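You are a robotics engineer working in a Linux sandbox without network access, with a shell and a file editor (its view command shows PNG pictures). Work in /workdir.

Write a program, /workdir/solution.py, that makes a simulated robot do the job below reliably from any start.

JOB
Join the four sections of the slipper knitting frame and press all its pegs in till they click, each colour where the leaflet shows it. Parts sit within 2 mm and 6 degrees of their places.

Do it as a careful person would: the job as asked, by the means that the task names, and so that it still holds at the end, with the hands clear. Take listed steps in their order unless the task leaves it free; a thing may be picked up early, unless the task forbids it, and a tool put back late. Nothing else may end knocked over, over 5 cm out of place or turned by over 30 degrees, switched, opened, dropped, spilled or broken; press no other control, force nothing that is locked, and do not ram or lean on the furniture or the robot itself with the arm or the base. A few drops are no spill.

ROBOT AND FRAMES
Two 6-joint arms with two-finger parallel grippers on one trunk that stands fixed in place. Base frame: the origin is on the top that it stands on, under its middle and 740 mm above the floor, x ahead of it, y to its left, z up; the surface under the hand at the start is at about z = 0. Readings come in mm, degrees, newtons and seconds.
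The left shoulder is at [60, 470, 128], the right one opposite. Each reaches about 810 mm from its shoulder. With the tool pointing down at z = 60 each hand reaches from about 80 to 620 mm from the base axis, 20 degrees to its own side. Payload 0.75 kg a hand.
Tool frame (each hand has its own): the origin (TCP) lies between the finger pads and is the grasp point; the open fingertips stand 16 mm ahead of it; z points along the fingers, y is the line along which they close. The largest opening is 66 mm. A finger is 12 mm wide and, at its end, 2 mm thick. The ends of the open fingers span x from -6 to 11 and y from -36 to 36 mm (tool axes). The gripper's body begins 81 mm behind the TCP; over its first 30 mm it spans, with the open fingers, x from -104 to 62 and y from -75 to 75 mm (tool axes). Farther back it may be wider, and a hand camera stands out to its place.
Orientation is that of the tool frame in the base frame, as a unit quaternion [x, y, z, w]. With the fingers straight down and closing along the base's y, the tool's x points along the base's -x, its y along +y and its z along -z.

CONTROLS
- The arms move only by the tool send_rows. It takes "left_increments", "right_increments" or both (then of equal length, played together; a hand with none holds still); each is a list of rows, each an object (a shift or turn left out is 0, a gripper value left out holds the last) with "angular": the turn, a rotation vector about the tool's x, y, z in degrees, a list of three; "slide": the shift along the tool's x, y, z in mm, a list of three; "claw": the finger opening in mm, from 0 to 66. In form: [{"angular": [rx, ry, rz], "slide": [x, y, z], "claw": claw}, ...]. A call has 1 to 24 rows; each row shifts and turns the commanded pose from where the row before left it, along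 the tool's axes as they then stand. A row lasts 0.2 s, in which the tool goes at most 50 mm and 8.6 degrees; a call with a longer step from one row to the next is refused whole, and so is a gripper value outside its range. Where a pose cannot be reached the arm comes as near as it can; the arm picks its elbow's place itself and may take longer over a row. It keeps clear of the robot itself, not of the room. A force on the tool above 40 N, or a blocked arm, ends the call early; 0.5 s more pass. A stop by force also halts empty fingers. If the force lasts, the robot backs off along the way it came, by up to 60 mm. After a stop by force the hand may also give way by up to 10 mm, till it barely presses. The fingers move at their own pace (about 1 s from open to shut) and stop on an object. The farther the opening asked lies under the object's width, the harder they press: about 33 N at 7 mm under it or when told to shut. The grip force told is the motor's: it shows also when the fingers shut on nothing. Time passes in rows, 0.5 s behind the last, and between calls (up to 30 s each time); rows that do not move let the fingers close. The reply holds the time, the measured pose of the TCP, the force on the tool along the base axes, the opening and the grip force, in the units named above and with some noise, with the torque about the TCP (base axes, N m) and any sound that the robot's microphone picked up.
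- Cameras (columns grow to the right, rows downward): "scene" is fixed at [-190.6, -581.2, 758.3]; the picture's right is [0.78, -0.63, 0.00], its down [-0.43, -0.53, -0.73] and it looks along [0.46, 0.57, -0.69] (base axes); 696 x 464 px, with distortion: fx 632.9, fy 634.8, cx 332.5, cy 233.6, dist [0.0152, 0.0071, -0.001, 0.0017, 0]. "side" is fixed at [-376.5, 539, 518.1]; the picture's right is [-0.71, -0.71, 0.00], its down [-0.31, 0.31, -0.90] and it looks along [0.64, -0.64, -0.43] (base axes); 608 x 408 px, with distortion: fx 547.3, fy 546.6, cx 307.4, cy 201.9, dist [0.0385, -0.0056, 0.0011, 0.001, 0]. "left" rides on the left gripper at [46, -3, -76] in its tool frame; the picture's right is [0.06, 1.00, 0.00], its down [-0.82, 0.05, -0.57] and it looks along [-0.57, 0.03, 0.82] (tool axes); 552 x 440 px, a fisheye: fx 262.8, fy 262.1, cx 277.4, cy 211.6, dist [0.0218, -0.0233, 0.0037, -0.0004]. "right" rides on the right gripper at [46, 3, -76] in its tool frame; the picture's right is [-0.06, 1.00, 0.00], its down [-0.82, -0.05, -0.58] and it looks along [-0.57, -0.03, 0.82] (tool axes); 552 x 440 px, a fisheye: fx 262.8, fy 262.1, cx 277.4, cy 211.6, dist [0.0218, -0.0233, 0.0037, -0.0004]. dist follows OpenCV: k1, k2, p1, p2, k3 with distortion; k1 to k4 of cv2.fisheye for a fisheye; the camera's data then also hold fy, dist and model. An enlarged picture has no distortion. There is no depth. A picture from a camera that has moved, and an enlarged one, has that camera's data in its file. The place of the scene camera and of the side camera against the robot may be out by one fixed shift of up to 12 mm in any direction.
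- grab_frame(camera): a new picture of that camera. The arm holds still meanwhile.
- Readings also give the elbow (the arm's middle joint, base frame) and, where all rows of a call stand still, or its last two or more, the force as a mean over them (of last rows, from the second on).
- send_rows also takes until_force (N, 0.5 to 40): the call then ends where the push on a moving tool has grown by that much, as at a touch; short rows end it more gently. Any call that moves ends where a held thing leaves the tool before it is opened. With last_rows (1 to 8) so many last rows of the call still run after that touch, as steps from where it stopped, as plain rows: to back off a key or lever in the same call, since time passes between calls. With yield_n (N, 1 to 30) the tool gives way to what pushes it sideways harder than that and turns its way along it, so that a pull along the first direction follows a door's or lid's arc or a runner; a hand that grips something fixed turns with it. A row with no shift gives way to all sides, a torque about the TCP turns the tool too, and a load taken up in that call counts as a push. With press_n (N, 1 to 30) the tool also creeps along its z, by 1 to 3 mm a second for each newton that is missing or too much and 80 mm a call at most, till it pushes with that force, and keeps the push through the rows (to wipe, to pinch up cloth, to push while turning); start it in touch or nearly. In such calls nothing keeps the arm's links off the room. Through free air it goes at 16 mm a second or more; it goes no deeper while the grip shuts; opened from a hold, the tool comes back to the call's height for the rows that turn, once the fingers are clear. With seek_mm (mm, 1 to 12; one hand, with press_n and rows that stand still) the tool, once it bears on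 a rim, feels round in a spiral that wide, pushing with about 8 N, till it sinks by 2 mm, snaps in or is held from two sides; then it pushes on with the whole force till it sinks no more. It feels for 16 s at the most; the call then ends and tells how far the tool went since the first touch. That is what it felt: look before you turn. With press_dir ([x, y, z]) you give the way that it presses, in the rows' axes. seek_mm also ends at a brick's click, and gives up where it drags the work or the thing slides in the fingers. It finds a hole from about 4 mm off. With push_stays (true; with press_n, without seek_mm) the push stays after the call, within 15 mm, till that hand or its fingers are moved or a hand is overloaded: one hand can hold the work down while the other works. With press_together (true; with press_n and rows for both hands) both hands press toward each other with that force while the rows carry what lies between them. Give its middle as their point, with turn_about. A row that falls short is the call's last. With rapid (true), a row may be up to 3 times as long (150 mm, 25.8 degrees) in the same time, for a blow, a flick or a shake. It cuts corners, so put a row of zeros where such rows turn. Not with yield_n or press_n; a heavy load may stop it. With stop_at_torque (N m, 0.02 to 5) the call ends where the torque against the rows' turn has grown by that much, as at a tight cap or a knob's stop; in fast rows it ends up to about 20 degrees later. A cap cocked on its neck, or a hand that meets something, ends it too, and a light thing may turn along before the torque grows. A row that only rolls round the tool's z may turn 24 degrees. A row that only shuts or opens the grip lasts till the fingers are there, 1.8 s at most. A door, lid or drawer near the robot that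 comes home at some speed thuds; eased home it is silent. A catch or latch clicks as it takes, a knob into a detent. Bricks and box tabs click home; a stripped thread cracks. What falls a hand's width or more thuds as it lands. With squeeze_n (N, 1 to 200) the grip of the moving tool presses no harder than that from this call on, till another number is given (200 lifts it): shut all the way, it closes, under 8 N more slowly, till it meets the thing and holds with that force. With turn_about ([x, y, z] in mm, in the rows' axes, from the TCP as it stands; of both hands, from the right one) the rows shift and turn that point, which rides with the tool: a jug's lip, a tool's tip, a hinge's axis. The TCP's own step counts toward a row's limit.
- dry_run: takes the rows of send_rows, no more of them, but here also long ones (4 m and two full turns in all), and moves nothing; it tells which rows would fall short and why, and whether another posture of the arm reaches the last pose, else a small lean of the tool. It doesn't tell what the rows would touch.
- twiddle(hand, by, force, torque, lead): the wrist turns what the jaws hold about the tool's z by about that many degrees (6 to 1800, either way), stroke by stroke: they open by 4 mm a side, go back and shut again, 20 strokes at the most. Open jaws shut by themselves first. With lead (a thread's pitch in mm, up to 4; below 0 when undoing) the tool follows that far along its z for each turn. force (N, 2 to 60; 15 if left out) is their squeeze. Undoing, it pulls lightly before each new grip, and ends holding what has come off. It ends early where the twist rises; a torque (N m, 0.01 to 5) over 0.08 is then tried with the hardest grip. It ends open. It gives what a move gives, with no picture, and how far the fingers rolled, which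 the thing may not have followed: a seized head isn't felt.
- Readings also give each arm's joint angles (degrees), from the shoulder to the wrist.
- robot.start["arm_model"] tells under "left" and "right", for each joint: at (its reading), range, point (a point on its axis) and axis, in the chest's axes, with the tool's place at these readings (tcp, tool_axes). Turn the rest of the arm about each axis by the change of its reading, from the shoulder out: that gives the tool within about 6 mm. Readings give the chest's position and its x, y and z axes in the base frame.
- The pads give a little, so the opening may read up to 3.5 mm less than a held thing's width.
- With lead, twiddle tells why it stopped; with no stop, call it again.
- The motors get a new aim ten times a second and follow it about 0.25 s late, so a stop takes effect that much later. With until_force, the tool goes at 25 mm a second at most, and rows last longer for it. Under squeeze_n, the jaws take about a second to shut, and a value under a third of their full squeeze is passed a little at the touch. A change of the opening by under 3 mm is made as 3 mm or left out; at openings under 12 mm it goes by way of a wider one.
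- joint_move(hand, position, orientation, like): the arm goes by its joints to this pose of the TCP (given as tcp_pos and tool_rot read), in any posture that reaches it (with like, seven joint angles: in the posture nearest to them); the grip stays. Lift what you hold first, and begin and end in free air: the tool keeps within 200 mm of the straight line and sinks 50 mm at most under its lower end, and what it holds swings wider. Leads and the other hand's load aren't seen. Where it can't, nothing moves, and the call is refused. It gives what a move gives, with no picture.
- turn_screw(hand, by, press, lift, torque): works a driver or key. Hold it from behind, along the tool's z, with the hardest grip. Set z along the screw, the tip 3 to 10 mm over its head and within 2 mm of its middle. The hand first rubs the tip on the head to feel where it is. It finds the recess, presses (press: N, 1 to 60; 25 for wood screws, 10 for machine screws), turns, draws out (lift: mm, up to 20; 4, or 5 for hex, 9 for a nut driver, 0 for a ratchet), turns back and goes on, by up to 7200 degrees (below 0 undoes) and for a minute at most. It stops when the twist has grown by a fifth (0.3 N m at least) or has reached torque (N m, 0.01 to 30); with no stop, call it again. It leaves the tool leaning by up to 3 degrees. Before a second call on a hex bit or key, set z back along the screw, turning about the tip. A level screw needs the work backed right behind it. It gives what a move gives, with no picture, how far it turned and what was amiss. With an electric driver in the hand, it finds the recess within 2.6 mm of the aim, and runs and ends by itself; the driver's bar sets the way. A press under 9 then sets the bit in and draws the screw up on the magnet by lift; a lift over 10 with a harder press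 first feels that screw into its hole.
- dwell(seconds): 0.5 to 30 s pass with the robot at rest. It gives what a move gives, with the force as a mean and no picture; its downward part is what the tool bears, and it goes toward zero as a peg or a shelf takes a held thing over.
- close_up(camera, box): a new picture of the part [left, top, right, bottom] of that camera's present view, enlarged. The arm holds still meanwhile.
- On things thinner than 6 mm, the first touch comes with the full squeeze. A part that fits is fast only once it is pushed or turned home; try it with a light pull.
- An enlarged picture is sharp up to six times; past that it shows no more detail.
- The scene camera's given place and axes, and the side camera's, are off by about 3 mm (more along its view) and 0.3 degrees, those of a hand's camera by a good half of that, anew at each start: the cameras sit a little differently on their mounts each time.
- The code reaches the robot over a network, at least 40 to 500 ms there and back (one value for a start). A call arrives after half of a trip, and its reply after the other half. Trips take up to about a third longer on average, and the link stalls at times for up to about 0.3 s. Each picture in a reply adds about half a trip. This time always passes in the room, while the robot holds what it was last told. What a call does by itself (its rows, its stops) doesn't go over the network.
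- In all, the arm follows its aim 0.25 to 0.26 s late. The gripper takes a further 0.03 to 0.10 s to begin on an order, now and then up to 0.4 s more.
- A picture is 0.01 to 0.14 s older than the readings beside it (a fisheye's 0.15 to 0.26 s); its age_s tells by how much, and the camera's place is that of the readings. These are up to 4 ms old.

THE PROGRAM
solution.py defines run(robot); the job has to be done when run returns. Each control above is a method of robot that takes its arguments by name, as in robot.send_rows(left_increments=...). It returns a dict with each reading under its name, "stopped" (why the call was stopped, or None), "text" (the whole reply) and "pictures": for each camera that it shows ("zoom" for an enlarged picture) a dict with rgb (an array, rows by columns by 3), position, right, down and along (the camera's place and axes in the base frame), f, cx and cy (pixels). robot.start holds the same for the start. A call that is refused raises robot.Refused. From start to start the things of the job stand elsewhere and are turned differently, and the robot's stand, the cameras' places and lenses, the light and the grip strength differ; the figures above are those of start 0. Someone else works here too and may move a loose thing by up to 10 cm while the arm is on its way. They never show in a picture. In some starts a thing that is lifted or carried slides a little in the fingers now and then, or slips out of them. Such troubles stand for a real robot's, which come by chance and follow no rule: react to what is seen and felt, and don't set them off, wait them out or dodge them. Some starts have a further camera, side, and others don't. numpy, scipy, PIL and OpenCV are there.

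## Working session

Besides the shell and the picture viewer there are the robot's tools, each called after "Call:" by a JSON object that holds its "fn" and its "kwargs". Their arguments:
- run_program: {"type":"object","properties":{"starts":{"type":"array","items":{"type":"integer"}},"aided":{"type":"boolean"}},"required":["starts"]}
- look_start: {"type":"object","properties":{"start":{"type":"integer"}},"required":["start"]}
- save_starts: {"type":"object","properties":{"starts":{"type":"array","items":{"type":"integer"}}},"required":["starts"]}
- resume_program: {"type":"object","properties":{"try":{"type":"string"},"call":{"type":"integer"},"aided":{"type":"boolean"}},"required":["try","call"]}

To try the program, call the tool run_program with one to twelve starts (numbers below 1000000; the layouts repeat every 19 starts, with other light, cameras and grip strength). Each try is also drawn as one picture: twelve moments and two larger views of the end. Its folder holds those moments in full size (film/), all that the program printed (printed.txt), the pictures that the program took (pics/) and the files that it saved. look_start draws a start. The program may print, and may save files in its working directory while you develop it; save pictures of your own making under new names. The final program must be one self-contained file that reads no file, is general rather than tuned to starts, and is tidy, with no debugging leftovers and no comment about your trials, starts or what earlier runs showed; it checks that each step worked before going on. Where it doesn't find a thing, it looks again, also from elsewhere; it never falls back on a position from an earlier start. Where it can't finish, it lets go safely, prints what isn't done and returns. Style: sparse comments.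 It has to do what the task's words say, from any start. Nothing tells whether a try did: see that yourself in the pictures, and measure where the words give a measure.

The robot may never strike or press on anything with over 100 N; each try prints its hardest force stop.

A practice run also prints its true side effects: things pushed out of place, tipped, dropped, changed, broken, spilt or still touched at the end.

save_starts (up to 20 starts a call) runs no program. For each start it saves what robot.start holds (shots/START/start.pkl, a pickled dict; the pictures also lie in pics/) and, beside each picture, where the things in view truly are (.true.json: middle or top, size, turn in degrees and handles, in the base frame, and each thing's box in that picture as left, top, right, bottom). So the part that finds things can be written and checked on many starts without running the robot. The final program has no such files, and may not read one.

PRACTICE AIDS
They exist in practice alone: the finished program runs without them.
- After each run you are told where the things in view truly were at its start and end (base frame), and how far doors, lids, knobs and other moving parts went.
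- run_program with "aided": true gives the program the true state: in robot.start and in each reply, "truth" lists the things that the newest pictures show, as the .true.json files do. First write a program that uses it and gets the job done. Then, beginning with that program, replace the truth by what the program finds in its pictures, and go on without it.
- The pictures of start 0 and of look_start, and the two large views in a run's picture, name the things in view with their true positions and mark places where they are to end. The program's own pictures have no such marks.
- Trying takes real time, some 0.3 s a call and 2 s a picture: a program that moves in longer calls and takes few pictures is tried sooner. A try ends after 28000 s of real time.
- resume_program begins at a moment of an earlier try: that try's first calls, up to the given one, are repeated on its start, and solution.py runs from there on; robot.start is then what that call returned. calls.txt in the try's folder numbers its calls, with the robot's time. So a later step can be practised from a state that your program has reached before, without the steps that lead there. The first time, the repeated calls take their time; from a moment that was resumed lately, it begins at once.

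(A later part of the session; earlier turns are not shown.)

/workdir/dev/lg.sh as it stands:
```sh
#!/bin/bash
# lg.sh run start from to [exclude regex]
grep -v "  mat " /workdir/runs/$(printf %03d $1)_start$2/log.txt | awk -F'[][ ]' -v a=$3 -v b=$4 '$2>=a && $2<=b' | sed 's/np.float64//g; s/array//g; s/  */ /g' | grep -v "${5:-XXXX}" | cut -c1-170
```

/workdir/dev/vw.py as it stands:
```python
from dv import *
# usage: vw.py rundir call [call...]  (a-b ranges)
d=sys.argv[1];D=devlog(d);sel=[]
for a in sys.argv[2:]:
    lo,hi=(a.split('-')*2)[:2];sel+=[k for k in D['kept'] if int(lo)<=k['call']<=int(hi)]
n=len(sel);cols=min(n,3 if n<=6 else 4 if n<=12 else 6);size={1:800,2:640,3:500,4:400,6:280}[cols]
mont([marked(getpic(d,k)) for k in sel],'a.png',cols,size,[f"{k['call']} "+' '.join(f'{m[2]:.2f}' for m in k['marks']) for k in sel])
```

View /workdir/v/a.png

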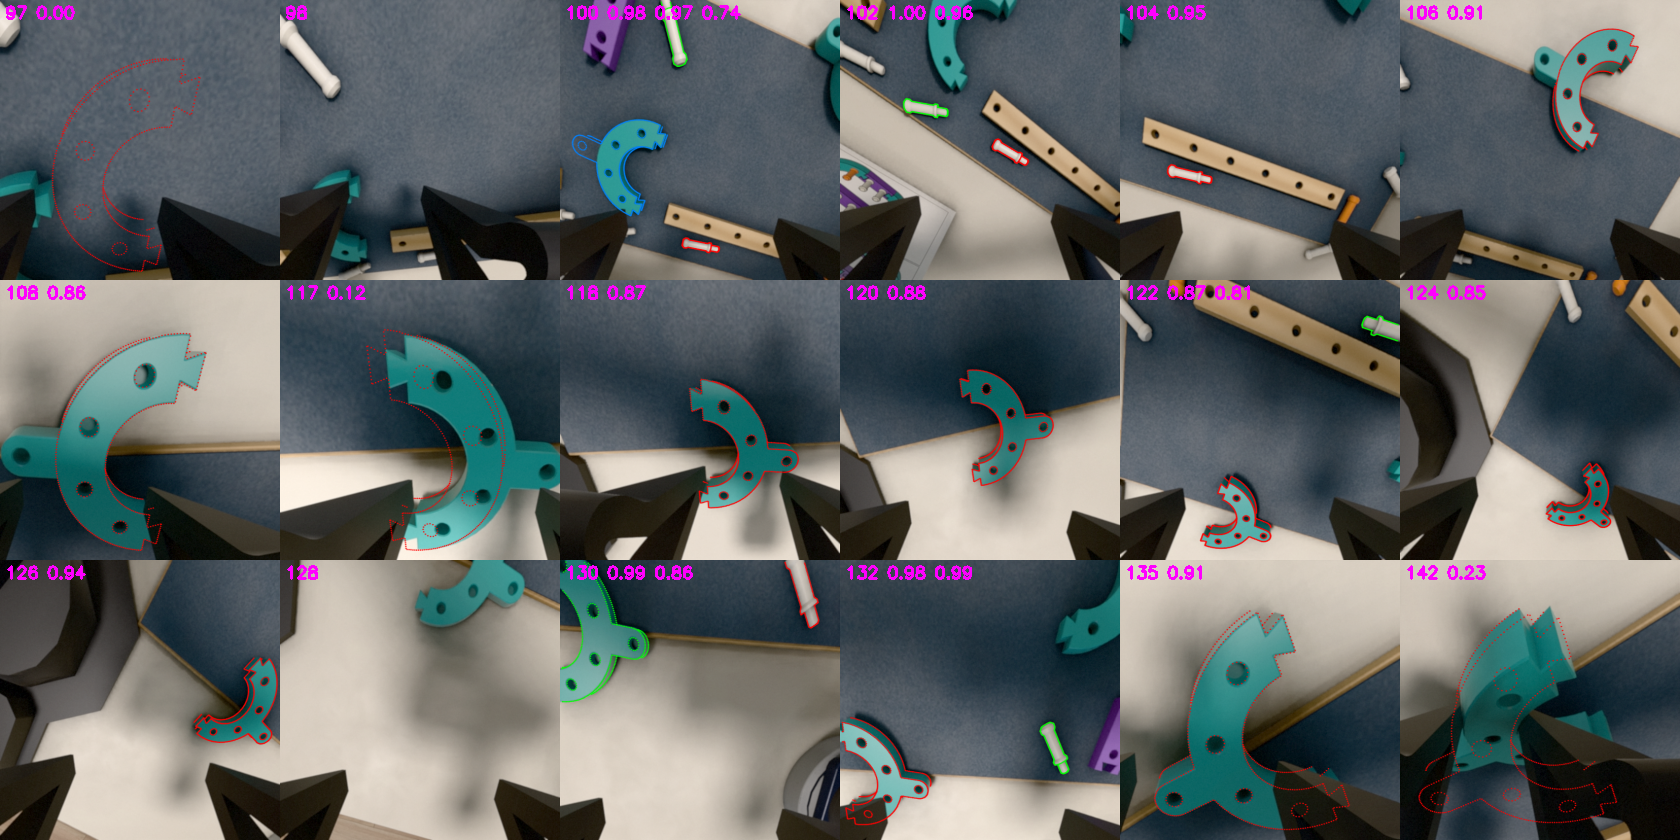

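```bash
cd /workdir; dev/lg.sh 17 0 470 730 "miss\| lugged 0\| straight 0\|  plain 0" | head -150; cd dev;  python vw.py ../runs/017_start8 142 150
```

```text
[472 844] refit white [((0.84), (-0.1), ([-0.11, -0.03, 0.43]))]
[475 849] at grasp [-0.58 0.35 0.14] [-0.7 1.6 0.3]
[477 852] opening 7.6 32.6
[478 852] in hand white 0.76 [ 0.07 -1.08 -0.55 0.65 -0.51 1.45]
[478 852] spin 270 -0.8
[481 860] in hand white 0.91 [-0.13 0.35 0.33 -1.07 0.54 -1.08]
[481 860] frame 0.69 [ 0.24 -0.71 -0.21 -0.44 0.04 0.03]
[483 863] in hand white 0.84 [-0.01 -0.01 0.07 -0. -0.02 -0. ]
[483 863] frame 0.69 [ 0.13 0.02 0.17 0.06 0.15 -0.16]
[486 867] in hand white 0.91 [ 0.22 -0.11 -1.93 0.47 -4.63 0.47]
[486 867] frame 0.75 [ 0.57 -1.02 -0.96 0. -0.03 -0.1 ]
[486 867] entered? [ 3.64 -0.76 -2.16] [ 0.78 -5.42 -0.21] [ 0.7 -0.1 2.1]
[489 870] in hand white 0.82 [-0.05 0.03 0.25 -0.18 -0.1 -0.15]
[489 870] frame 0.74 [ 0.37 1.66 -0.17 0.02 0.06 -0.59]
[492 875] in hand white 0.87 [ 0. 0.03 -0.03 -0.14 -0.03 -0.12]
[492 875] frame 0.71 [ 1.89 2.34 -0.63 -0.21 0.07 -0.01]
[492 875] entered? [ 3.48 -0.28 -2.23] [1.94 0.48 0.41] [-0.3 1.1 3.6]
[495 879] in hand white 0.86 [-0.02 -0.11 0.13 0.46 -0.06 0.39]
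[495 879] frame 0.77 [-1.48 2.55 -0.82 0.16 -0.21 0.22]
[498 883] in hand white 0.91 [ 0.02 0.07 -0.12 -0.26 -0.01 -0.22]
[498 883] frame 0.73 [ 1.85 3.27 0.88 -0.11 0.25 -0.04]
[498 883] entered? [ 3.56 -0.38 -2.78] [0.94 0.43 0.32] [0.1 1.9 3.9]
[501 887] in hand white 0.81 [ 0. 0.02 0.03 -0.14 0.01 -0.12]
[501 887] frame 0.66 [-0.31 1.92 -1.74 0.09 -0.24 0.15]
[504 891] in hand white 0.86 [ 0.01 -0.01 -0.11 0.1 0.11 0.08]
[504 891] frame 0.77 [ 1.26 3.14 1.79 -0.07 0.16 -0.15]
[504 891] entered? [ 3.51 -0.41 -3.01] [1.75 0.15 0.27] [-1. 1. 7.8]
[507 894] in hand white 0.85 [-0. -0.04 0.11 0.15 -0.08 0.13]
[507 894] frame 0.81 [ 0.53 2.71 -0.48 0.26 0.01 -0.14]
[511 900] in hand white 0.84 [-0.02 0.03 0.01 -0.1 -0.01 -0.09]
[511 900] frame 0.77 [ 1.47 2.3 0.93 -0.24 -0.04 -0.65]
[511 900] entered? [ 3.55 -0.69 -3.16] [ 1.71 -0.01 0.7 ] [0. 3.8 5.7]
[514 904] in hand white 0.86 [-0. -0.03 0.03 0.03 -0.11 0.03]
[514 904] frame 0.81 [-0.66 2.07 -0.9 0.21 -0. -0.05]
[517 908] in hand white 0.92 [ 0. -0.04 -0. 0.17 0.07 0.15]
[517 908] frame 0.77 [ 2.11 2.6 0.86 -0.08 -0.06 -0.33]
[517 908] entered? [ 3.59 -0.45 -3.46] [1.61 0.03 0.74] [0.3 1.3 4.9]
[518 910] SETBACK the white part would not go in
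[523 923] down [ 0.77 -1.26 0.81] [ 0.9 -1.8 1. ]
[528 928] refit white [((0.57), (2.4), ([-0.19, -0.36, 2.85]))]
[530 933] frame 0.64 [ 2.69 1.64 0.96 -0.12 0.16 0. ]
[530 933] plain 0.99 [ 0.01 0.02 -0. 0. -0.01 -1.99]
[530 933] STEP patched ((1, 0),)
[530 933] variant 0 0
[530 933] take white [ 0.62 70.36 16.85] left cost 2.0 26.2 0
[533 937] refit white [((0.7), (2.5), ([-0.79, -0.39, 0.11])), ((0.72), (2.2), ([-3.74, -2.09, 0.19]))]
[539 948] at grasp [-0.28 -1.27 -1.06] [ 0.2 -4.6 -1.1]
[541 951] opening 7.6 32.8
[542 951] in hand white 0.77 [-0.11 -0.73 -1.17 -0.11 2.06 0.21]
[542 951] spin 270 -0.8
[545 960] in hand white 0.96 [-0.08 -0. 0.32 -0.15 1.36 -0.17]
[545 960] frame 0.83 [ 0.26 -2.17 -2.02 0.19 -0.06 -0.03]
[549 965] in hand white 0.92 [ 0.04 -0.09 -0.52 0.12 -1.12 0.14]
[549 965] frame 0.84 [-1.58 -0.34 1.59 -0.14 -0.05 -1.33]
[558 978] in hand white 0.92 [-0.49 1.08 0.42 3.92 0.2 4.25]
[558 978] frame 0.86 [-1.36 0.4 -0.32 0.25 0.08 0.29]
[558 978] entered? [0.73 0.91 1.41] [-4.34 -0.88 -0.42] [-2.1 7.6 21.3]
[563 984] in hand white 0.84 [-0.29 -0.86 0.44 -3.89 -0.29 -4.2 ]
[563 984] frame 0.82 [ 1.15 3.8 3. -0.3 -0.04 0.93]
[566 988] in hand white 0.87 [-0. -0.02 -0.03 -0.1 -0.04 -0.11]
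[566 988] frame 0.79 [ 3.46 1.72 -0.63 0.17 0.08 1.72]
[566 988] entered? [ 2.1 1.79 -5.36] [ 2.75 -0.6 -1.63] [ 0.6 0.1 -1.8]
[569 991] in hand white 0.92 [ 0.03 -0.08 -0.09 0.16 0.01 0.17]
[569 991] frame 0.82 [-2.48 1.98 0.1 -0.04 -0.05 1.57]
[573 997] in hand white 0.83 [-0.18 0.65 0.23 1.27 0.32 1.37]
[573 997] frame 0.79 [-1.21 -0.4 -1.55 0.01 -0.08 0.03]
[573 997] entered? [1.24 1.28 3.13] [-0.49 -1.21 0.28] [-0.6 3.2 12.4]
[577 1002] in hand white 0.89 [-0.18 -0.54 0.21 -1.33 -0.03 -1.45]
[577 1002] frame 0.78 [ 0.04 1.98 -1.15 -0.03 0.02 0.15]
[580 1006] in hand white 0.9 [-0.02 -0.04 0.06 -0.01 0.01 -0.02]
[580 1006] frame 0.76 [ 2.49 -0.5 -0.87 0.32 -0.01 -0.75]
[580 1006] entered? [-1.2 0.22 -5.4 ] [4.49 0.26 1.08] [ 0.7 -0.1 -2.1]
[584 1012] frame 0.86 [-1.31 2.58 2.02 0.22 -0.07 0.2 ]
[584 1012] peg (1, 0) 0.63 [ 0.16 -0.14 3.23 -0.98 -3.59 -0.09]
[584 1012] == checkpoint 
[584 1012] STEP patched ((1, 1),)
[584 1012] variant 8 0
[584 1012] take white [130.07 224.23 9.4 ] left cost 5.8 21.2 0
[587 1020] refit white [((0.83), (0.4), ([1.88, 1.64, 0.62]))]
[594 1031] at grasp [ 1.12 -0.28 0.24] [ 0.9 -0.1 -0.2]
[596 1034] opening 7.6 33.2
[597 1034] in hand white 0.76 [ 0.11 -0.45 -0.34 0.04 0.07 0.5 ]
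[597 1034] spin 300 -1.6
[600 1042] in hand white 0.9 [-0.11 -0. 0.18 -0.01 0. -0.01]
[600 1042] frame 0.77 [ 0.63 -0.5 -0.06 -0.71 -0.05 0.1 ]
[604 1047] in hand white 0.91 [-0. 0.04 0.04 -0.1 0.05 -0.1 ]
[604 1047] frame 0.76 [-0.06 0.13 0.37 0.14 0.09 -0.1 ]
[608 1053] in hand white 0.96 [-0. -0.01 -0.18 -0.1 -0.41 -0.1 ]
[608 1053] frame 0.75 [ 0.43 -0.32 0.06 0.15 0.09 -0.18]
[608 1053] entered? [ 0.16 0.5 -3.69] [ 1.36 -1.88 -0.79] [-0.8 -0.8 4.4]
[610 1055] in hand white 0.95 [ 0.03 -0.01 -0.05 -0.04 0.06 -0.04]
[610 1055] frame 0.75 [-0.35 0.28 -0.11 0.06 -0.11 0.18]
[610 1055] leaned [ 0.67 -0.04 6. ] [ 1.42 -1.41 -0.75] [-0.4 -0.6 8.9]
[615 1064] frame 0.76 [-0.81 -0.12 -0.06 -0.09 0.31 0.02]
[615 1064] peg (1, 1) 0.79 [ 0.69 -0.13 6.48 -0.75 -2.06 0.01]
[618 1070] push [-0.98 0.18 -0.33] [ 0.8 -2.1 10.4] None
[619 1072] push [-0.9 1.31 -1.52] [ 0.4 -1.9 16.7] None
[620 1073] push [-1.64 2.04 -2.02] [ 1. -0.6 20.4] None
[621 1075] push [-2.15 3.93 -6.16] [-0.1 -2. 21.9] snap
[622 1077] == checkpoint 
[622 1077] STEP patched ((2, 0),)
[622 1077] variant 0 0.7
[622 1077] take white [ 40.44 -15.99 13.66] left cost 5.4 26.2 0
[625 1085] refit white [((0.93), (-0.3), ([-0.61, 0.03, 0.08]))]
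[632 1097] at grasp [ 1.36 -0.94 1.05] [ 1.3 -3.4 3.1]
[634 1100] opening 7.6 33.0
[635 1100] in hand white 0.87 [-0.47 -0.78 -0.39 -0.19 0.06 0.91]
[635 1100] spin 90 -1.5
[637 1106] in hand white 0.9 [-0.01 -0.03 -0.07 -0.44 0.06 -0.44]
[637 1106] frame 0.84 [ 1.58 1.16 0.23 -0.05 -0.33 -0.08]
[640 1110] in hand white 0.9 [-0.05 0.01 0.19 -0.03 -0.04 -0.03]
[640 1110] frame 0.8 [-0.47 -0.42 -0.58 -0.17 0.1 0.12]
[643 1114] in hand white 0.87 [ 0.02 -0. -0.23 0.06 -0.2 0.06]
[643 1114] frame 0.76 [-0.36 0.61 0.91 -0.03 0.04 -1.39]
[643 1114] entered? [-0.15 1.08 -3.02] [-0.69 -1.7 1.61] [-0.4 2.6 3.9]
[647 1121] frame 0.65 [ 0.43 -0.9 -1.97 0.11 -0.06 -0.63]
[647 1121] peg (2, 0) 0.16 [ 0.02 0.1 7.67 6.27 5.69 -0.03]
[649 1128] frame 0.78 [-0.98 0.88 0.51 0.32 0.31 0.68]
[649 1128] plain 0.98 [ 0.03 -0.05 -0.01 0.01 0.01 0.76]
[649 1128] peg (2, 0) 0.16 [ 0.21 -0.22 9.94 -0.28 8.37 0.02]
[652 1138] frame 0.94 [ 0.03 0.28 1.17 -0.03 -0.39 -0.01]
[652 1138] plain 0.97 [ 0.06 -0.04 -0.01 0.01 0. 0.12]
[652 1138] peg (2, 0) 0.33 [-0.03 0.11 8.5 -0.54 8.6 0.04]
[652 1138] seek white [-44.99 226.92 47.58]
[666 1173] SETBACK the peg does not stand in its hole
[668 1180] frame 0.98 [ 0.37 -0.39 -0.31 -0.32 -0.06 -0. ]
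[668 1180] plain 1.0 [ 0.04 -0.04 -0.01 0. -0.01 0.28]
[668 1180] STEP patched ((2, 0),)
[668 1180] variant 0 0.7
[668 1180] take white [ 25.14 219.76 15.43] left cost 0.0 26.2 0
[671 1183] refit white [((0.35), (1.7), ([ 0.5 , -0.89, 1.77]))]
[671 1183] seek white [ 25.14 219.76 15.43]
[673 1189] SETBACK the white part was not where it had been
[675 1194] frame 0.98 [-0.52 -0.13 -0.13 -0.21 0.11 0.03]
[675 1194] plain 1.0 [ 0.01 0.02 -0.01 0. -0.01 -0.1 ]
[675 1194] STEP patched ((2, 0),)
[675 1194] variant 0 0.7
[675 1194] take white [ 25.36 218.3 12.23] left cost 3.0 26.2 0
[678 1198] refit white [((0.0), (-0.1), ([ 6.08, -0.22, 1.7 ]))]
[678 1198] seek white [ 25.36 218.3 12.23]
[680 1203] SETBACK the white part was not where it had been
[682 1210] frame 0.98 [ 0.05 -0.18 0.05 0.07 -0.02 0.03]
[682 1210] plain 1.0 [-0. 0.01 -0. 0. -0.01 -0.04]
[682 1210] STEP patched ((2, 0),)
[682 1210] variant 0 0.7
[682 1210] take white [-33.39 -8.69 12.59] left cost 6.9 21.2 0
[685 1218] refit white [((0.91), (0.2), ([ 0.03, -0.51, 1.61]))]
[693 1231] at grasp [-0.16 -1.13 0.93] [ 0.5 -0.9 0. ]
[695 1234] opening 7.6 32.7
[696 1234] in hand white 0.92 [ 0.02 -0.8 -0.47 -0.47 0.03 -0.07]
```

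View /workdir/v/a.png

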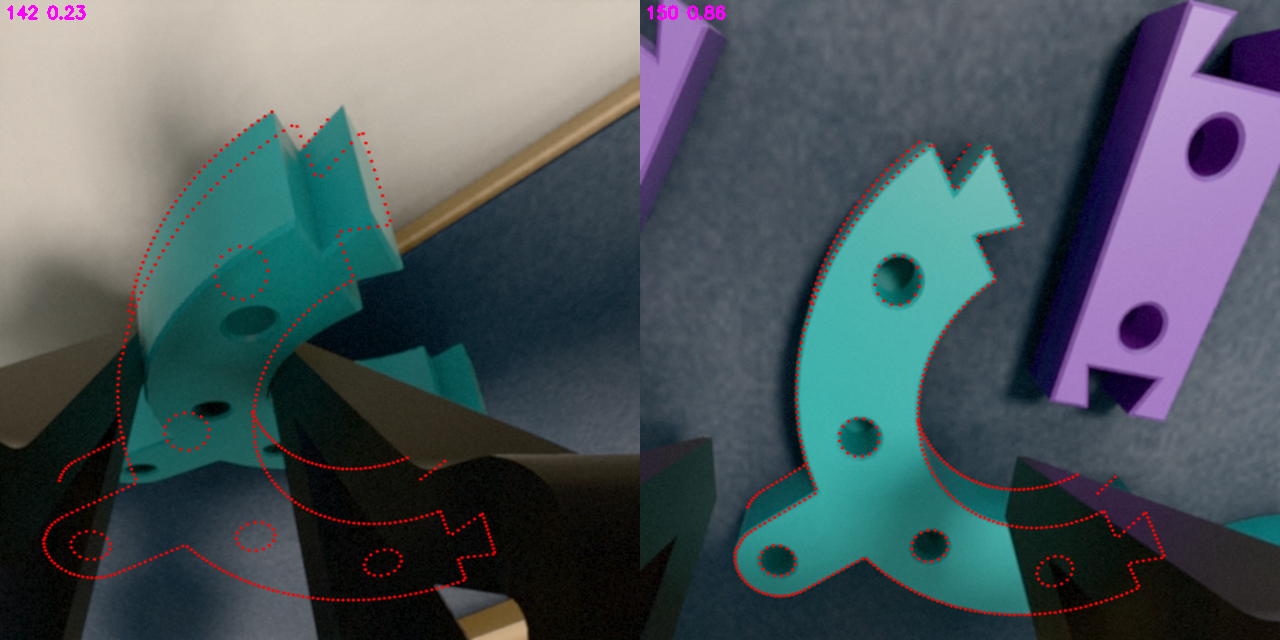

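```bash
cd /workdir; dev/lg.sh 17 0 481 499 "in hand" | head -50; cd dev;  python vw.py ../runs/017_start0 481-498
```

```text
[481 860] frame 0.69 [ 0.24 -0.71 -0.21 -0.44 0.04 0.03]
[481 860] straight 0.89 [-0.03 0. -0. -0. 0. -0.01]
[483 863] frame 0.69 [ 0.13 0.02 0.17 0.06 0.15 -0.16]
[483 863] straight 0.0 [0. 0. 0. 0. 0. 0.]
[483 863] miss [-1.94 -1.37] [-0.06 0.55 -0.39] 4.7
[484 865] miss [-0.24 0.54] [ 0.31 0.18 -0.11] 3.8
[486 867] frame 0.75 [ 0.57 -1.02 -0.96 0. -0.03 -0.1 ]
[486 867] straight 0.89 [ 0.1 0.01 0. 0. 0. -0.01]
[486 867] entered? [ 3.64 -0.76 -2.16] [ 0.78 -5.42 -0.21] [ 0.7 -0.1 2.1]
[489 870] frame 0.74 [ 0.37 1.66 -0.17 0.02 0.06 -0.59]
[489 870] straight 0.0 [ 0. 0. 0. 0. -0. 0.]
[489 870] miss [-3.07 -0.31] [-0.19 0.04 -0.85] 4.6
[490 873] miss [0.24 0.01] [ 0.11 -0.94 -1.46] 2.5
[492 875] frame 0.71 [ 1.89 2.34 -0.63 -0.21 0.07 -0.01]
[492 875] straight 0.82 [-0.13 0.29 0. 0. -0. 0.71]
[492 875] entered? [ 3.48 -0.28 -2.23] [1.94 0.48 0.41] [-0.3 1.1 3.6]
[495 879] frame 0.77 [-1.48 2.55 -0.82 0.16 -0.21 0.22]
[495 879] straight 0.0 [ 0. 0. 0. -0. -0. -0.]
[495 879] miss [-3.33 -0.43] [ 1.13 -0.14 0.03] 6.1
[496 881] miss [-0.49 -0.28] [ 1.32 -0.97 -0.62] 4.0
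[498 883] frame 0.73 [ 1.85 3.27 0.88 -0.11 0.25 -0.04]
[498 883] straight 0.88 [ 0.09 0. 0. -0. 0. -0.03]
[498 883] entered? [ 3.56 -0.38 -2.78] [0.94 0.43 0.32] [0.1 1.9 3.9]
```

View /workdir/v/a.png

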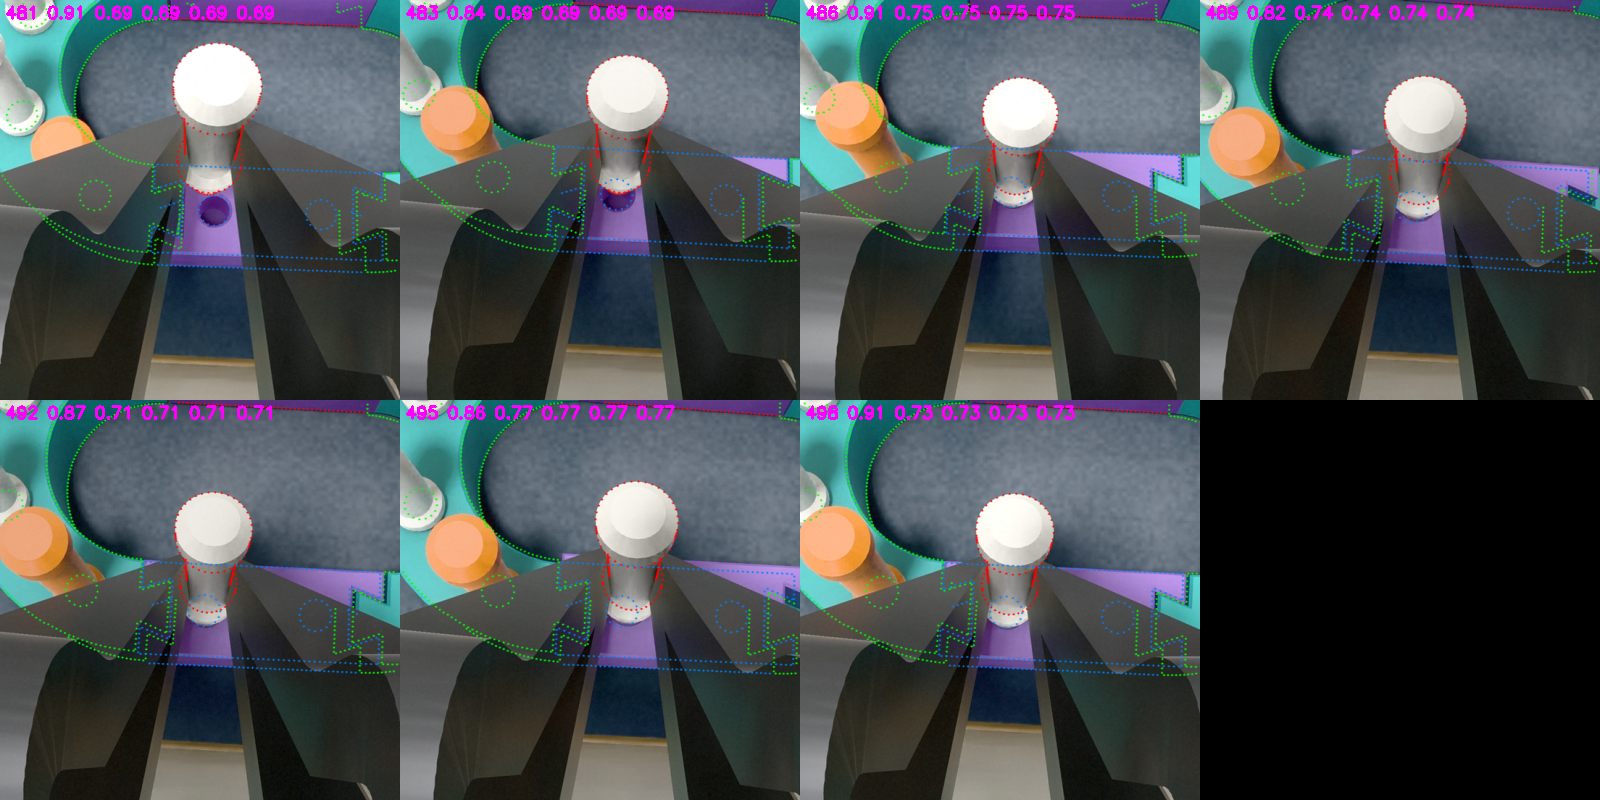

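```bash
cd /workdir; for s in 1 2 0; do echo "== $s"; dev/lg.sh 17 $s 300 1100 | grep "variant\|entered\|leaned\| peg (\|snap\|SETB" | sed 's/^\[\([0-9]*\) [0-9]*\]/\1/' | awk '/variant/{printf "\n%s L%s G%s:",$1,$3,$4; next} {$1=""; printf " |%s",$0}' | sed 's/entered?/E/g; s/\] \[[^]]*\] \[[^]]* \([-0-9.]*\) *\]/] F\1/g' | cut -c1-330 | head -17; done
```

```text
== 1
 | E [-0.26 0.83 -1.85] F-0.6
310 L0 G0: | E [ 0.17 -0.11 -2.26] F3.4 | peg (0, 0) 0.9 [-0.13 0.06 9.02 1.08 -0.21 -0. ] | push [-3.1 3.45 -8.32] [ 1.2 0.1 23.9] snap
347 L8 G0: | E [-0.29 -0.3 -3.79] F0.5 | leaned [-0.22 0.34 6.5 ] F6.8 | peg (0, 1) 0.85 [-0.24 0.04 6.9 1.16 0.04 -0. ] | push [-2.54 1.53 -6.9 ] [-0.4 -2.4 12.4] snap
384 L0 G0.7: | E [-0.4 -0.34 -1.68] F-0.5 | E [1.37 3.13 1.06] F8.2 | E [-0.28 -0.25 -3.98] F4.3 | peg (0, 2) 0.9 [-0.12 -0.22 6.7 -0.07 -1.84 0. ] | push [-0.99 1.68 -7.07] [-0.1 -2.5 20.2] snap
431 L8 G0.7: | E [-0.76 0.65 -0.58] F1.8 | E [ 0.2 -2.35 0.18] F8.6 | E [ 0.04 -0.64 -4.41] F2.8 | leaned [-0.68 0.09 6.56] F6.3 | peg (0, 3) 0.91 [-0.28 -0.32 7.32 0.92 -2.9 -0.02] | push [-0.65 2.53 -6.63] [ 1. 0. 15.4] snap
501 L0 G0: | E [ 0.15 0.14 -3.24] F1.9 | peg (1, 0) 0.83 [ 0.01 -0.16 8.23 -1.03 -2.32 -0. ] | push [-2.06 1.88 -7.43] [ 2.5 -1.8 16.7] snap
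533 L8 G0: | E [ 0.34 0.32 -2.73] F2.7 | leaned [-0.25 -0.19 6.49] F7.4 | peg (1, 1) 0.81 [-0.19 -0.29 7.51 1.02 -0.63 -0. ] | push [-1.77 2.18 -6.81] [ 1.1 -1.9 15.6] snap
582 L0 G0.7: | E [ 0.16 0. -1.85] F2.4 | peg (2, 0) 0.88 [-0.01 0.2 9.24 1.11 -0.53 -0. ] | push [ 0.39 1.64 -7.54] [ 1.1 1.8 24.3] snap
632 L8 G0.7: | E [-0.33 1.06 -1.52] F0.7 | E [-0.26 1. -1. ] F2.4 | E [0.39 1.89 0.85] F4.5 | E [-0.43 0.9 -1.85] F2.2 | leaned [0.72 0.6 8.36] F10.3 | peg (2, 1) 0.89 [ 0.52 0.19 9.05 0.53 -0.68 -0. ] | push [ 0.02 2.71 -7.79] [-0.1 0.5 21.5] snap
705 L0 G0: | E [ 0.31 -0.81 -1.01] F2.6 | E [-0.44 -0.45 -1. ] F | E [-0.03 -0.83 -1.18] F2.7 | E [-0.12 -0.13 -1.38] F2.5 | E [-0.63 -0.91 -1.52] F1.9 | E [-0.01 -0.68 -1.52] F2.9 | SETBACK the orange part would not go in
786 L0 G0: | E [-0.23 0.02 -1.7 ] F | E [-0.27 -0.41 -2.05] F5.9 | peg (3, 0) 0.68 [ 0.29 0.07 11.19 -1.65 -1.91 -0. ] | push [-2.8 3.53 -7.87] [-1.1 -0.5 36.4] snap
827 L8 G0: | E [-0. 0.08 -1.58] F1.4 | E [-0.03 0.11 -1.05] F-0.3 | E [-0.23 0.02 -0.89] F0.6 | E [ 0.07 0.03 -1.91] F1.9 | leaned [0.04 0.34 8.24] F8.3 | peg (3, 1) 0.77 [-0.22 0.08 8.56 -0.3 2.33 -0.03] | push [-3.73 2.82 -8.01] [-1.2 0. 25. ] snap
907 L0 G0.7: | E [ 0.17 0.28 -2.29] F3.9 | peg (3, 2) 0.87 [-0.05 0.1 10.5 -0.88 1.54 -0. ] | push [-2.1 0.49 -8.15] [-0.6 -2.9 27.5] snap
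959 L8 G0.7: | E [-0.19 -0.17 -2.44] F1.6 | leaned [ 0.42 -0.03 7.48] F7.1 | peg (3, 3) 0.94 [-0.07 -0.17 9.54 -0.59 0.73 -0. ] | push [-0.8 0.47 -7.41] [ 0.8 -2.6 15.4] snap
1014 L0 G0: | E [-1.2 -0.2 -4.11] F4.5 | peg (0, 4) 0.98 [-0.14 0.01 7.03 1.36 -0.46 0. ] | push [-4.32 3.19 -7.73] [-0.3 -2.1 25.8] snap | peg (0, 0) 0.93 [-0.21 -0.16 0.43 0.03 0.19 0. ] | peg (0, 1) 0.92 [-0.18 0.01 1.46 -0.4 -0.04 -0. ] | peg (0, 2) 0.85 [-0.09 0.05 1.65 -0.57 -0.36 -0. ] | peg (0, 3) 0.73 [-0.31 0.29 3.19 -
== 2
 | E [-0.11 0.36 -1.51] F0.3 | E [-0.22 0.83 -0.88] F-0.9 | E [-0.08 0.56 -3.36] F | E [ 0.4 -1.57 0.24] F3.8 | E [-0.05 -0.42 0.02] F0.8 | E [-0.13 0.11 -0.8 ] F-0.9 | E [-0.32 0.51 -1.44] F | E [ 0.36 0.81 -2.59] F
405 L0 G0: | E [-0.04 -0.04 -2.83] F5.4 | peg (0, 0) 0.9 [-0.13 0.1 8.37 0.06 -0.59 -0. ] | push [-2.04 3.93 -7.85] [ 2.5 -0.5 20.9] snap
437 L8 G0: | E [ 0.17 0.23 -2.56] F3.3 | leaned [0.15 0.19 7.93] F6.7 | peg (0, 1) 0.89 [-0.14 0.03 7.18 1.21 -0.56 -0. ] | push [-3.47 4.35 -7.53] [-0.4 -1.4 18.9] snap
468 L0 G0.7: | E [ 0.06 -0.19 -2.88] F4.9 | peg (0, 2) 0.92 [-0.16 -0.2 8.23 -0.43 -1.97 0. ] | push [-0.31 2.99 -8.27] [ 1.4 -0.9 24.3] snap
498 L8 G0.7: | E [ 0.26 -0.41 -4.06] F1.6 | leaned [-0.43 -0.33 6.17] F | peg (0, 3) 0.94 [-0.09 -0.08 5.54 0.05 -3.15 -0.05] | push [-0.58 2.94 -5.64] [ 1.9 -0.9 14.7] snap
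527 L0 G0: | E [-0.2 0.53 -2.52] F3.5 | peg (1, 0) 0.18 [ 0.48 -0.02 8.83 0.9 8.8 -0.07] | peg (1, 0) 0.13 [ 0.1 -0.01 7.36 1.87 -3.58 -0.01] | peg (1, 0) 0.22 [-0.24 0.24 4.76 6.98 7.3 0.02] | SETBACK the peg does not stand in its hole
560 L0 G0: | E [-0.19 -0.4 -2.17] F4.1 | peg (1, 0) 0.88 [ 0.04 -0.1 10.53 -2.3 -0.69 0.02] | push [-2.04 3.65 -8.1 ] [ 2. -0.5 24. ] snap
600 L8 G0: | E [-0.11 -0.8 -2.11] F5.2 | leaned [-0.82 -0.11 7.61] F | peg (1, 1) 0.84 [-0.24 -0.24 7.11 1.18 -0.83 0. ] | push [-1.95 3.16 -6.44] [-1. -2.4 17.5] snap
653 L0 G0.7: | E [ 0.18 -0.03 -1.86] F3.2 | peg (2, 0) 0.68 [-0.05 0.51 9.15 3.43 -0.36 -0.01] | push [-0.03 3.58 -8.85] [-0.6 2.1 23.6] snap
708 L8 G0.7: | E [ 0.1 0.08 -2.39] F1.7 | leaned [-0.02 -0.15 6.26] F7.6 | peg (2, 1) 0.89 [ 0.09 0.29 7.1 0.88 -1.08 -0. ] | push [-1.13 1.6 -6.5 ] [ 2.1 -2.7 16.5] snap
758 L0 G0: | E [-0.68 0.81 1.1 ] F6.3 | E [-0.38 -0.59 -1.69] F2.2 | E [-0.39 0.29 -1.42] F | E [-0.36 0.43 -1.48] F2.8 | E [-0.44 0.4 -0.82] F1.5 | E [-0.41 -0.9 -0.23] F0.8 | SETBACK the orange part would not go in
== 0
 | E [ 0.22 0.8 -0.82] F2.9 | E [-0.16 -0.09 -3.32] F1.8 | peg (0, 0) 0.89 [-0.12 0.09 8.96 1.09 0.39 0. ] | push [-1.37 3.44 -7.57] [ 2.4 -2.5 21.8] snap
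347 L8 G0: | E [ 0.05 0.08 -3.05] F | leaned [-0.49 -0.13 7.22] F | peg (0, 1) 0.88 [-0.21 0.06 7.53 2.12 -1.11 0.04] | push [-4.39 3.1 -7.44] [-1. -1.1 24. ] snap
379 L0 G0.7: | E [ 0.1 -0. -3.25] F0.7 | peg (0, 2) 0.89 [-0.12 -0.23 8.24 0.19 -1.26 -0. ] | push [-1.24 2.5 -6.69] [ 1.2 0.7 13.8] snap
412 L8 G0.7: | E [-0.03 -0.01 -3.08] F3.7 | leaned [-0.05 -0.02 6.73] F7.3 | peg (0, 3) 0.91 [-0.11 -0.17 6.78 0.06 -1.78 0. ] | push [-1.11 2.36 -6.36] [ 1. 0.5 19.1] snap
469 L0 G0: | E [ 3.64 -0.76 -2.16] F2.1 | E [ 3.48 -0.28 -2.23] F3.6 | E [ 3.56 -0.38 -2.78] F3.9 | E [ 3.51 -0.41 -3.01] F7.8 | E [ 3.55 -0.69 -3.16] F5.7 | E [ 3.59 -0.45 -3.46] F4.9 | SETBACK the white part would not go in
530 L0 G0: | E [0.73 0.91 1.41] F21.3 | E [ 2.1 1.79 -5.36] F-1.8 | E [1.24 1.28 3.13] F12.4 | E [-1.2 0.22 -5.4 ] F-2.1 | peg (1, 0) 0.63 [ 0.16 -0.14 3.23 -0.98 -3.59 -0.09]
584 L8 G0: | E [ 0.16 0.5 -3.69] F4.4 | leaned [ 0.67 -0.04 6. ] F8.9 | peg (1, 1) 0.79 [ 0.69 -0.13 6.48 -0.75 -2.06 0.01] | push [-2.15 3.93 -6.16] [-0.1 -2. 21.9] snap
622 L0 G0.7: | E [-0.15 1.08 -3.02] F3.9 | peg (2, 0) 0.16 [ 0.02 0.1 7.67 6.27 5.69 -0.03] | peg (2, 0) 0.16 [ 0.21 -0.22 9.94 -0.28 8.37 0.02] | peg (2, 0) 0.33 [-0.03 0.11 8.5 -0.54 8.6 0.04] | SETBACK the peg does not stand in its hole
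668 L0 G0.7: | SETBACK the white part was not where it had been
675 L0 G0.7: | SETBACK the white part was not where it had been
682 L0 G0.7: | E [-1.51 -0.06 0.63] F7.4 | E [-0.06 -0.19 -2.77] F | peg (2, 0) 0.89 [ 0.07 0.4 9.95 -0.01 -1.31 -0. ] | push [-0.62 3.3 -6.32] [ 1.4 0.4 16.4] snap
722 L8 G0.7: | SETBACK the white part has shifted
728 L8 G0.7: | E [-0.06 0.73 -2.99] F3.8 | leaned [0.6 0.47 6.07] F8.6 | peg (2, 1) 0.89 [ 0.24 0.21 6.95 -0.88 -1.33 -0. ] | push [ 0.09 2.63 -5.89] [ 1.6 -2.3 17. ] snap
759 L0 G0: | E [0.13 2.19 0.48] F6.2 | E [-0.39 0.02 -2.29] F1.3 | peg (3, 0) 0.85 [-0.31 0.14 9.07 -0.65 0.88 -0. ] | push [-5.26 3.33 -7.57] [-1.7 -1.2 25.4] snap
822 L8 G0: | E [-0.11 0.18 -2.34] F3.7 | leaned [-0.37 -0.16 6.86] F8.5 | peg (3, 1) 0.85 [-0.15 0.14 6.79 -0.07 1.82 -0. ] | push [-2.98 1.5 -6.63] [ 0.3 -1.9 16.3] snap
879 L0 G0.7: | E [-0.66 -0.06 -2.52] F | peg (3, 2) 0.69 [-0.46 -0.2 8.8 -1.09 3.67 -0.03] | push [-0.87 0.87 -7.53] [-0.7 -1.7 20.8] snap
929 L8 G0.7: | E [ 0.34 0.03 -2.2 ] F4.7 | leaned [-0.46 0.38 7.01] F8.8 | peg (3, 3) 0.89 [-0.04 -0.13 7.15 -0.22 0.63 -0. ] | push [-0.58 2.25 -6.47] [ 1.8 -2. 22.1] snap
```

```bash
cd /workdir; dev/lg.sh 17 2 236 405 "in hand\|miss\| lugged 0\| straight 0\|  plain 0" | grep -v "refit\|at grasp\|opening\|down" | head -70;  dev/lg.sh 17 0 975 1010; cd dev;  python vw.py ../runs/017_start2 545-558; cp ../v/a.png ../v/b.png;  python vw.py ../runs/017_start0 643-654 671 985-1007
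```

```text
[236 452] take lugged [-50.44 -98.27 15.78] left cost 2.2 37.5 0
[257 485] frame 0.89 [ 0.64 0.53 -0.42 -0.09 -0.58 0.04]
[257 485] joined []
[257 485] == checkpoint 
[257 485] STEP add_section (1,)
[257 485] take straight [-109.07 -148.71 15.29] left cost 0.0 36.3 0
[270 503] frame 0.95 [-0.32 -0.23 0.31 -0.3 0.13 -0.06]
[273 506] frame 0.89 [-0.01 -0.23 0.42 -0.11 0.19 0.01]
[276 510] frame 0.88 [ 0.38 0.44 -0.28 0.03 0. -0.57]
[276 510] entered? [-0.3 0.59 -2.94] [ 0.7 -1.31 0.53] [-0.9 0.7 -0.7]
[279 514] frame 0.93 [-0.77 -1. 0.12 0.04 0.07 0.99]
[279 514] seated [ 0.23 0.75 0. -0.17 0.37 -1.09] [ 2.3 -0.9 4.4]
[284 521] frame 0.95 [ 0.53 0.24 -0.98 0.16 -0.44 -0.22]
[284 521] joined [([ 0.4 , 0.81, 0.24, 0.35, 0.07, -1. ])]
[284 521] == checkpoint 
[284 521] STEP add_section (2,)
[284 521] take straight [ -71.48 -327.77 16.92] right cost 1.9 36.3 0
[303 549] take straight [ -71.36 -168.48 17.38] left cost 0.6 36.3 0
[318 578] frame 0.96 [-0.29 0.34 0.7 0.66 0.12 0.09]
[321 581] frame 0.91 [-0.11 -0.16 0.08 -0.06 0.12 -0.01]
[325 586] frame 0.77 [-0. 0.71 -0.55 -0.34 -0.05 -0.49]
[325 586] entered? [-0.11 0.36 -1.51] [ 1.13 -0.95 0.36] [ 0.7 -2. 0.3]
[328 589] frame 0.75 [ 0.82 0.73 0.19 -0.02 -0.09 0.19]
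[334 597] frame 0.76 [ 0.85 0.96 -0.05 0.15 0.06 -0.03]
[334 597] entered? [-0.22 0.83 -0.88] [ 1.65 -2.16 -0.19] [ 0.3 1.7 -0.9]
[338 601] frame 0.76 [ 0.41 0.43 0.21 -0.1 -0.01 0.32]
[341 604] frame 0.78 [ 0.67 1.03 0.33 0.35 0.28 -0.72]
[341 604] entered? [-0.08 0.56 -3.36] [ 0.1 -0.59 0.6 ] [-0.8 0.4 0. ]
[344 608] frame 0.71 [-0.63 -0.06 -0.52 -0.43 -0.15 0.54]
[344 608] seated [-1.18 0.19 0.21 -0.02 0.14 -0.31] [ 1. -0.8 3.1]
[349 614] frame 0.78 [-0.36 -0.32 -0.72 0.27 0.33 -0.42]
[349 614] joined [([ 0.19, -0.39, 0.23, 0.35, 0.08, 1.83]), ([-0.68, -0.21, 0.13, -0.04, 0.25, 0.06])]
[349 614] == checkpoint 
[349 614] STEP add_section (3,)
[349 614] take plain [-53.9 219.22 15.23] left cost 0.0 37.5 0
[362 635] frame 0.79 [ 1.56 -0.36 0.92 -0.53 -0.34 0.45]
[364 636] frame 0.85 [-0.98 -0.15 -0.52 -0.04 0.25 0.06]
[364 636] straight 1.0 [ 0. 0. -0. 0. 0. -0.]
[369 643] frame 0.86 [ 0.75 0.21 0.33 0.28 -0.37 0.14]
[369 643] straight 1.0 [-0.02 0. -0. -0. 0. -0.05]
[369 643] entered? [ 0.4 -1.57 0.24] [0.8 1.08 0.29] [ 0.5 -0.6 3.8]
[373 647] frame 0.84 [-0.13 -0.12 -0.21 -0.05 0.01 -0.04]
[373 647] straight 1.0 [-0.04 0.01 0. -0. 0. -0.08]
[378 653] frame 0.84 [ 0.06 0.02 0.05 0.01 -0.09 -0.08]
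[378 653] straight 1.0 [-0.04 0.01 -0. -0. 0. -0.08]
[378 653] entered? [-0.05 -0.42 0.02] [0.62 0.38 0.12] [-0.1 0.8 0.8]
[381 656] frame 0.83 [ 0.08 -0.24 0.1 0.07 0.14 -0.13]
[381 656] straight 1.0 [-0.03 0. 0. -0. 0. -0.05]
[384 659] frame 0.78 [ 0.28 0.14 -0.68 -0.04 -0.1 -0.59]
[384 659] straight 1.0 [-0.1 0.17 0.02 -0. -0. -0.71]
[384 659] entered? [-0.13 0.11 -0.8 ] [-0.72 0.98 0.58] [ 0. 0.9 -0.9]
[388 664] frame 0.84 [-0.1 -0.13 0.05 0.08 0.13 -0.3 ]
[388 664] straight 1.0 [-0.08 0.02 0. -0. -0. -0.12]
[390 666] frame 0.83 [ 0.04 0.22 0.51 -0.07 -0.23 -0.19]
[390 666] straight 1.0 [-0.06 0.04 0.01 -0. 0. -0.28]
[390 666] entered? [-0.32 0.51 -1.44] [-0.4 0.53 0.49] [ 0.2 0.2 -1. ]
[393 668] frame 0.84 [ 1.17 0.73 0.04 -0.33 0.63 -0.19]
[393 668] straight 1.0 [ 0.04 -0.01 -0. 0. -0. 0.09]
[397 673] frame 0.89 [ 1.06 -0.27 0.07 0.41 -0.33 -0.91]
[397 673] straight 1.0 [-0.02 0. 0. -0. -0. -0.05]
[397 673] entered? [ 0.36 0.81 -2.59] [-1. 1.23 0.59] [-0.6 1.5 -1. ]
[400 677] frame 0.97 [-0.84 -0.16 -0.05 -0.42 0.41 1.06]
[400 677] seated [ 0.72 -0.16 0.67 0.18 -0.01 -0.8 ] [ 1.4 -1.1 6.1]
[405 683] frame 0.88 [-2.13 -0.81 -0.35 0.36 -0.57 -0.53]
[405 683] plain 0.88 [-0.02 0.18 0.01 -0. -0.01 0.2 ]
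[405 683] joined [([-0.13, -0.21, 0.25, 0.34, 0.11, 0.45]), ([-0.5 , -0.61, 0.12, -0.05, 0.27, 0.84]), ([ 1.07, 0.63, -0.16, -0.33, 0.14, -0.69])]
[405 683] == checkpoint 
[405 683] STEP patched ((0, 0),)
[405 683] variant 0 0
[405 683] take orange [ 1.56 -71.2 11.51] left cost 0.0 26.2 0
[977 1724] push [-0.1 0.34 -0.75] [-0.8 -1. 9.4] None
[978 1725] push [ 0.64 1.09 -1.61] [ 0.9 -0.9 14.7] None
[979 1727] push [ 1.29 1.29 -2.6 ] [ 1.4 -1. 19.3] None
[980 1729] push [-0.58 2.25 -6.47] [ 1.8 -2. 22.1] snap
[981 1731] == checkpoint 
[981 1731] STEP patched ((0, 4),)
[981 1731] variant 0 0
[981 1731] take yellow [ 84.98 -77.38 12.49] right cost 37.9 26.2 0
[984 1739] refit yellow [((1.0), (-0.4), ([-2.21, 0.35, 1.14]))]
[992 1752] at grasp [0.95 0.92 8.54] [-4.2 -6.7 16.6]
[992 1752] SETBACK the fingers came down on something
[996 1762] frame 0.84 [-0.48 0.57 -0.76 -0.02 -0.41 -0.03]
[996 1762] lugged 0.96 [-0.11 0.03 0.01 -0.01 -0.01 1.57]
[996 1762] straight 0.93 [ 0.08 0.11 0. -0.01 0. -0.18]
[996 1762] straight 0.97 [ 0.05 -0.25 -0. -0.01 0. -0.02]
[996 1762] plain 0.99 [-0.11 0.04 0. 0. -0. 0.01]
[996 1762] STEP patched ((0, 4),)
[996 1762] variant 0 0
[996 1762] take yellow [ 82.77 -77.04 13.62] right cost 40.5 26.2 0
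[999 1770] refit yellow [((1.0), (-0.3), ([0.33, 0.47, 0.08]))]
[1007 1783] at grasp [1.03 1.25 7.79] [-2.9 -3.7 10.7]
[1007 1783] SETBACK the fingers came down on something
```

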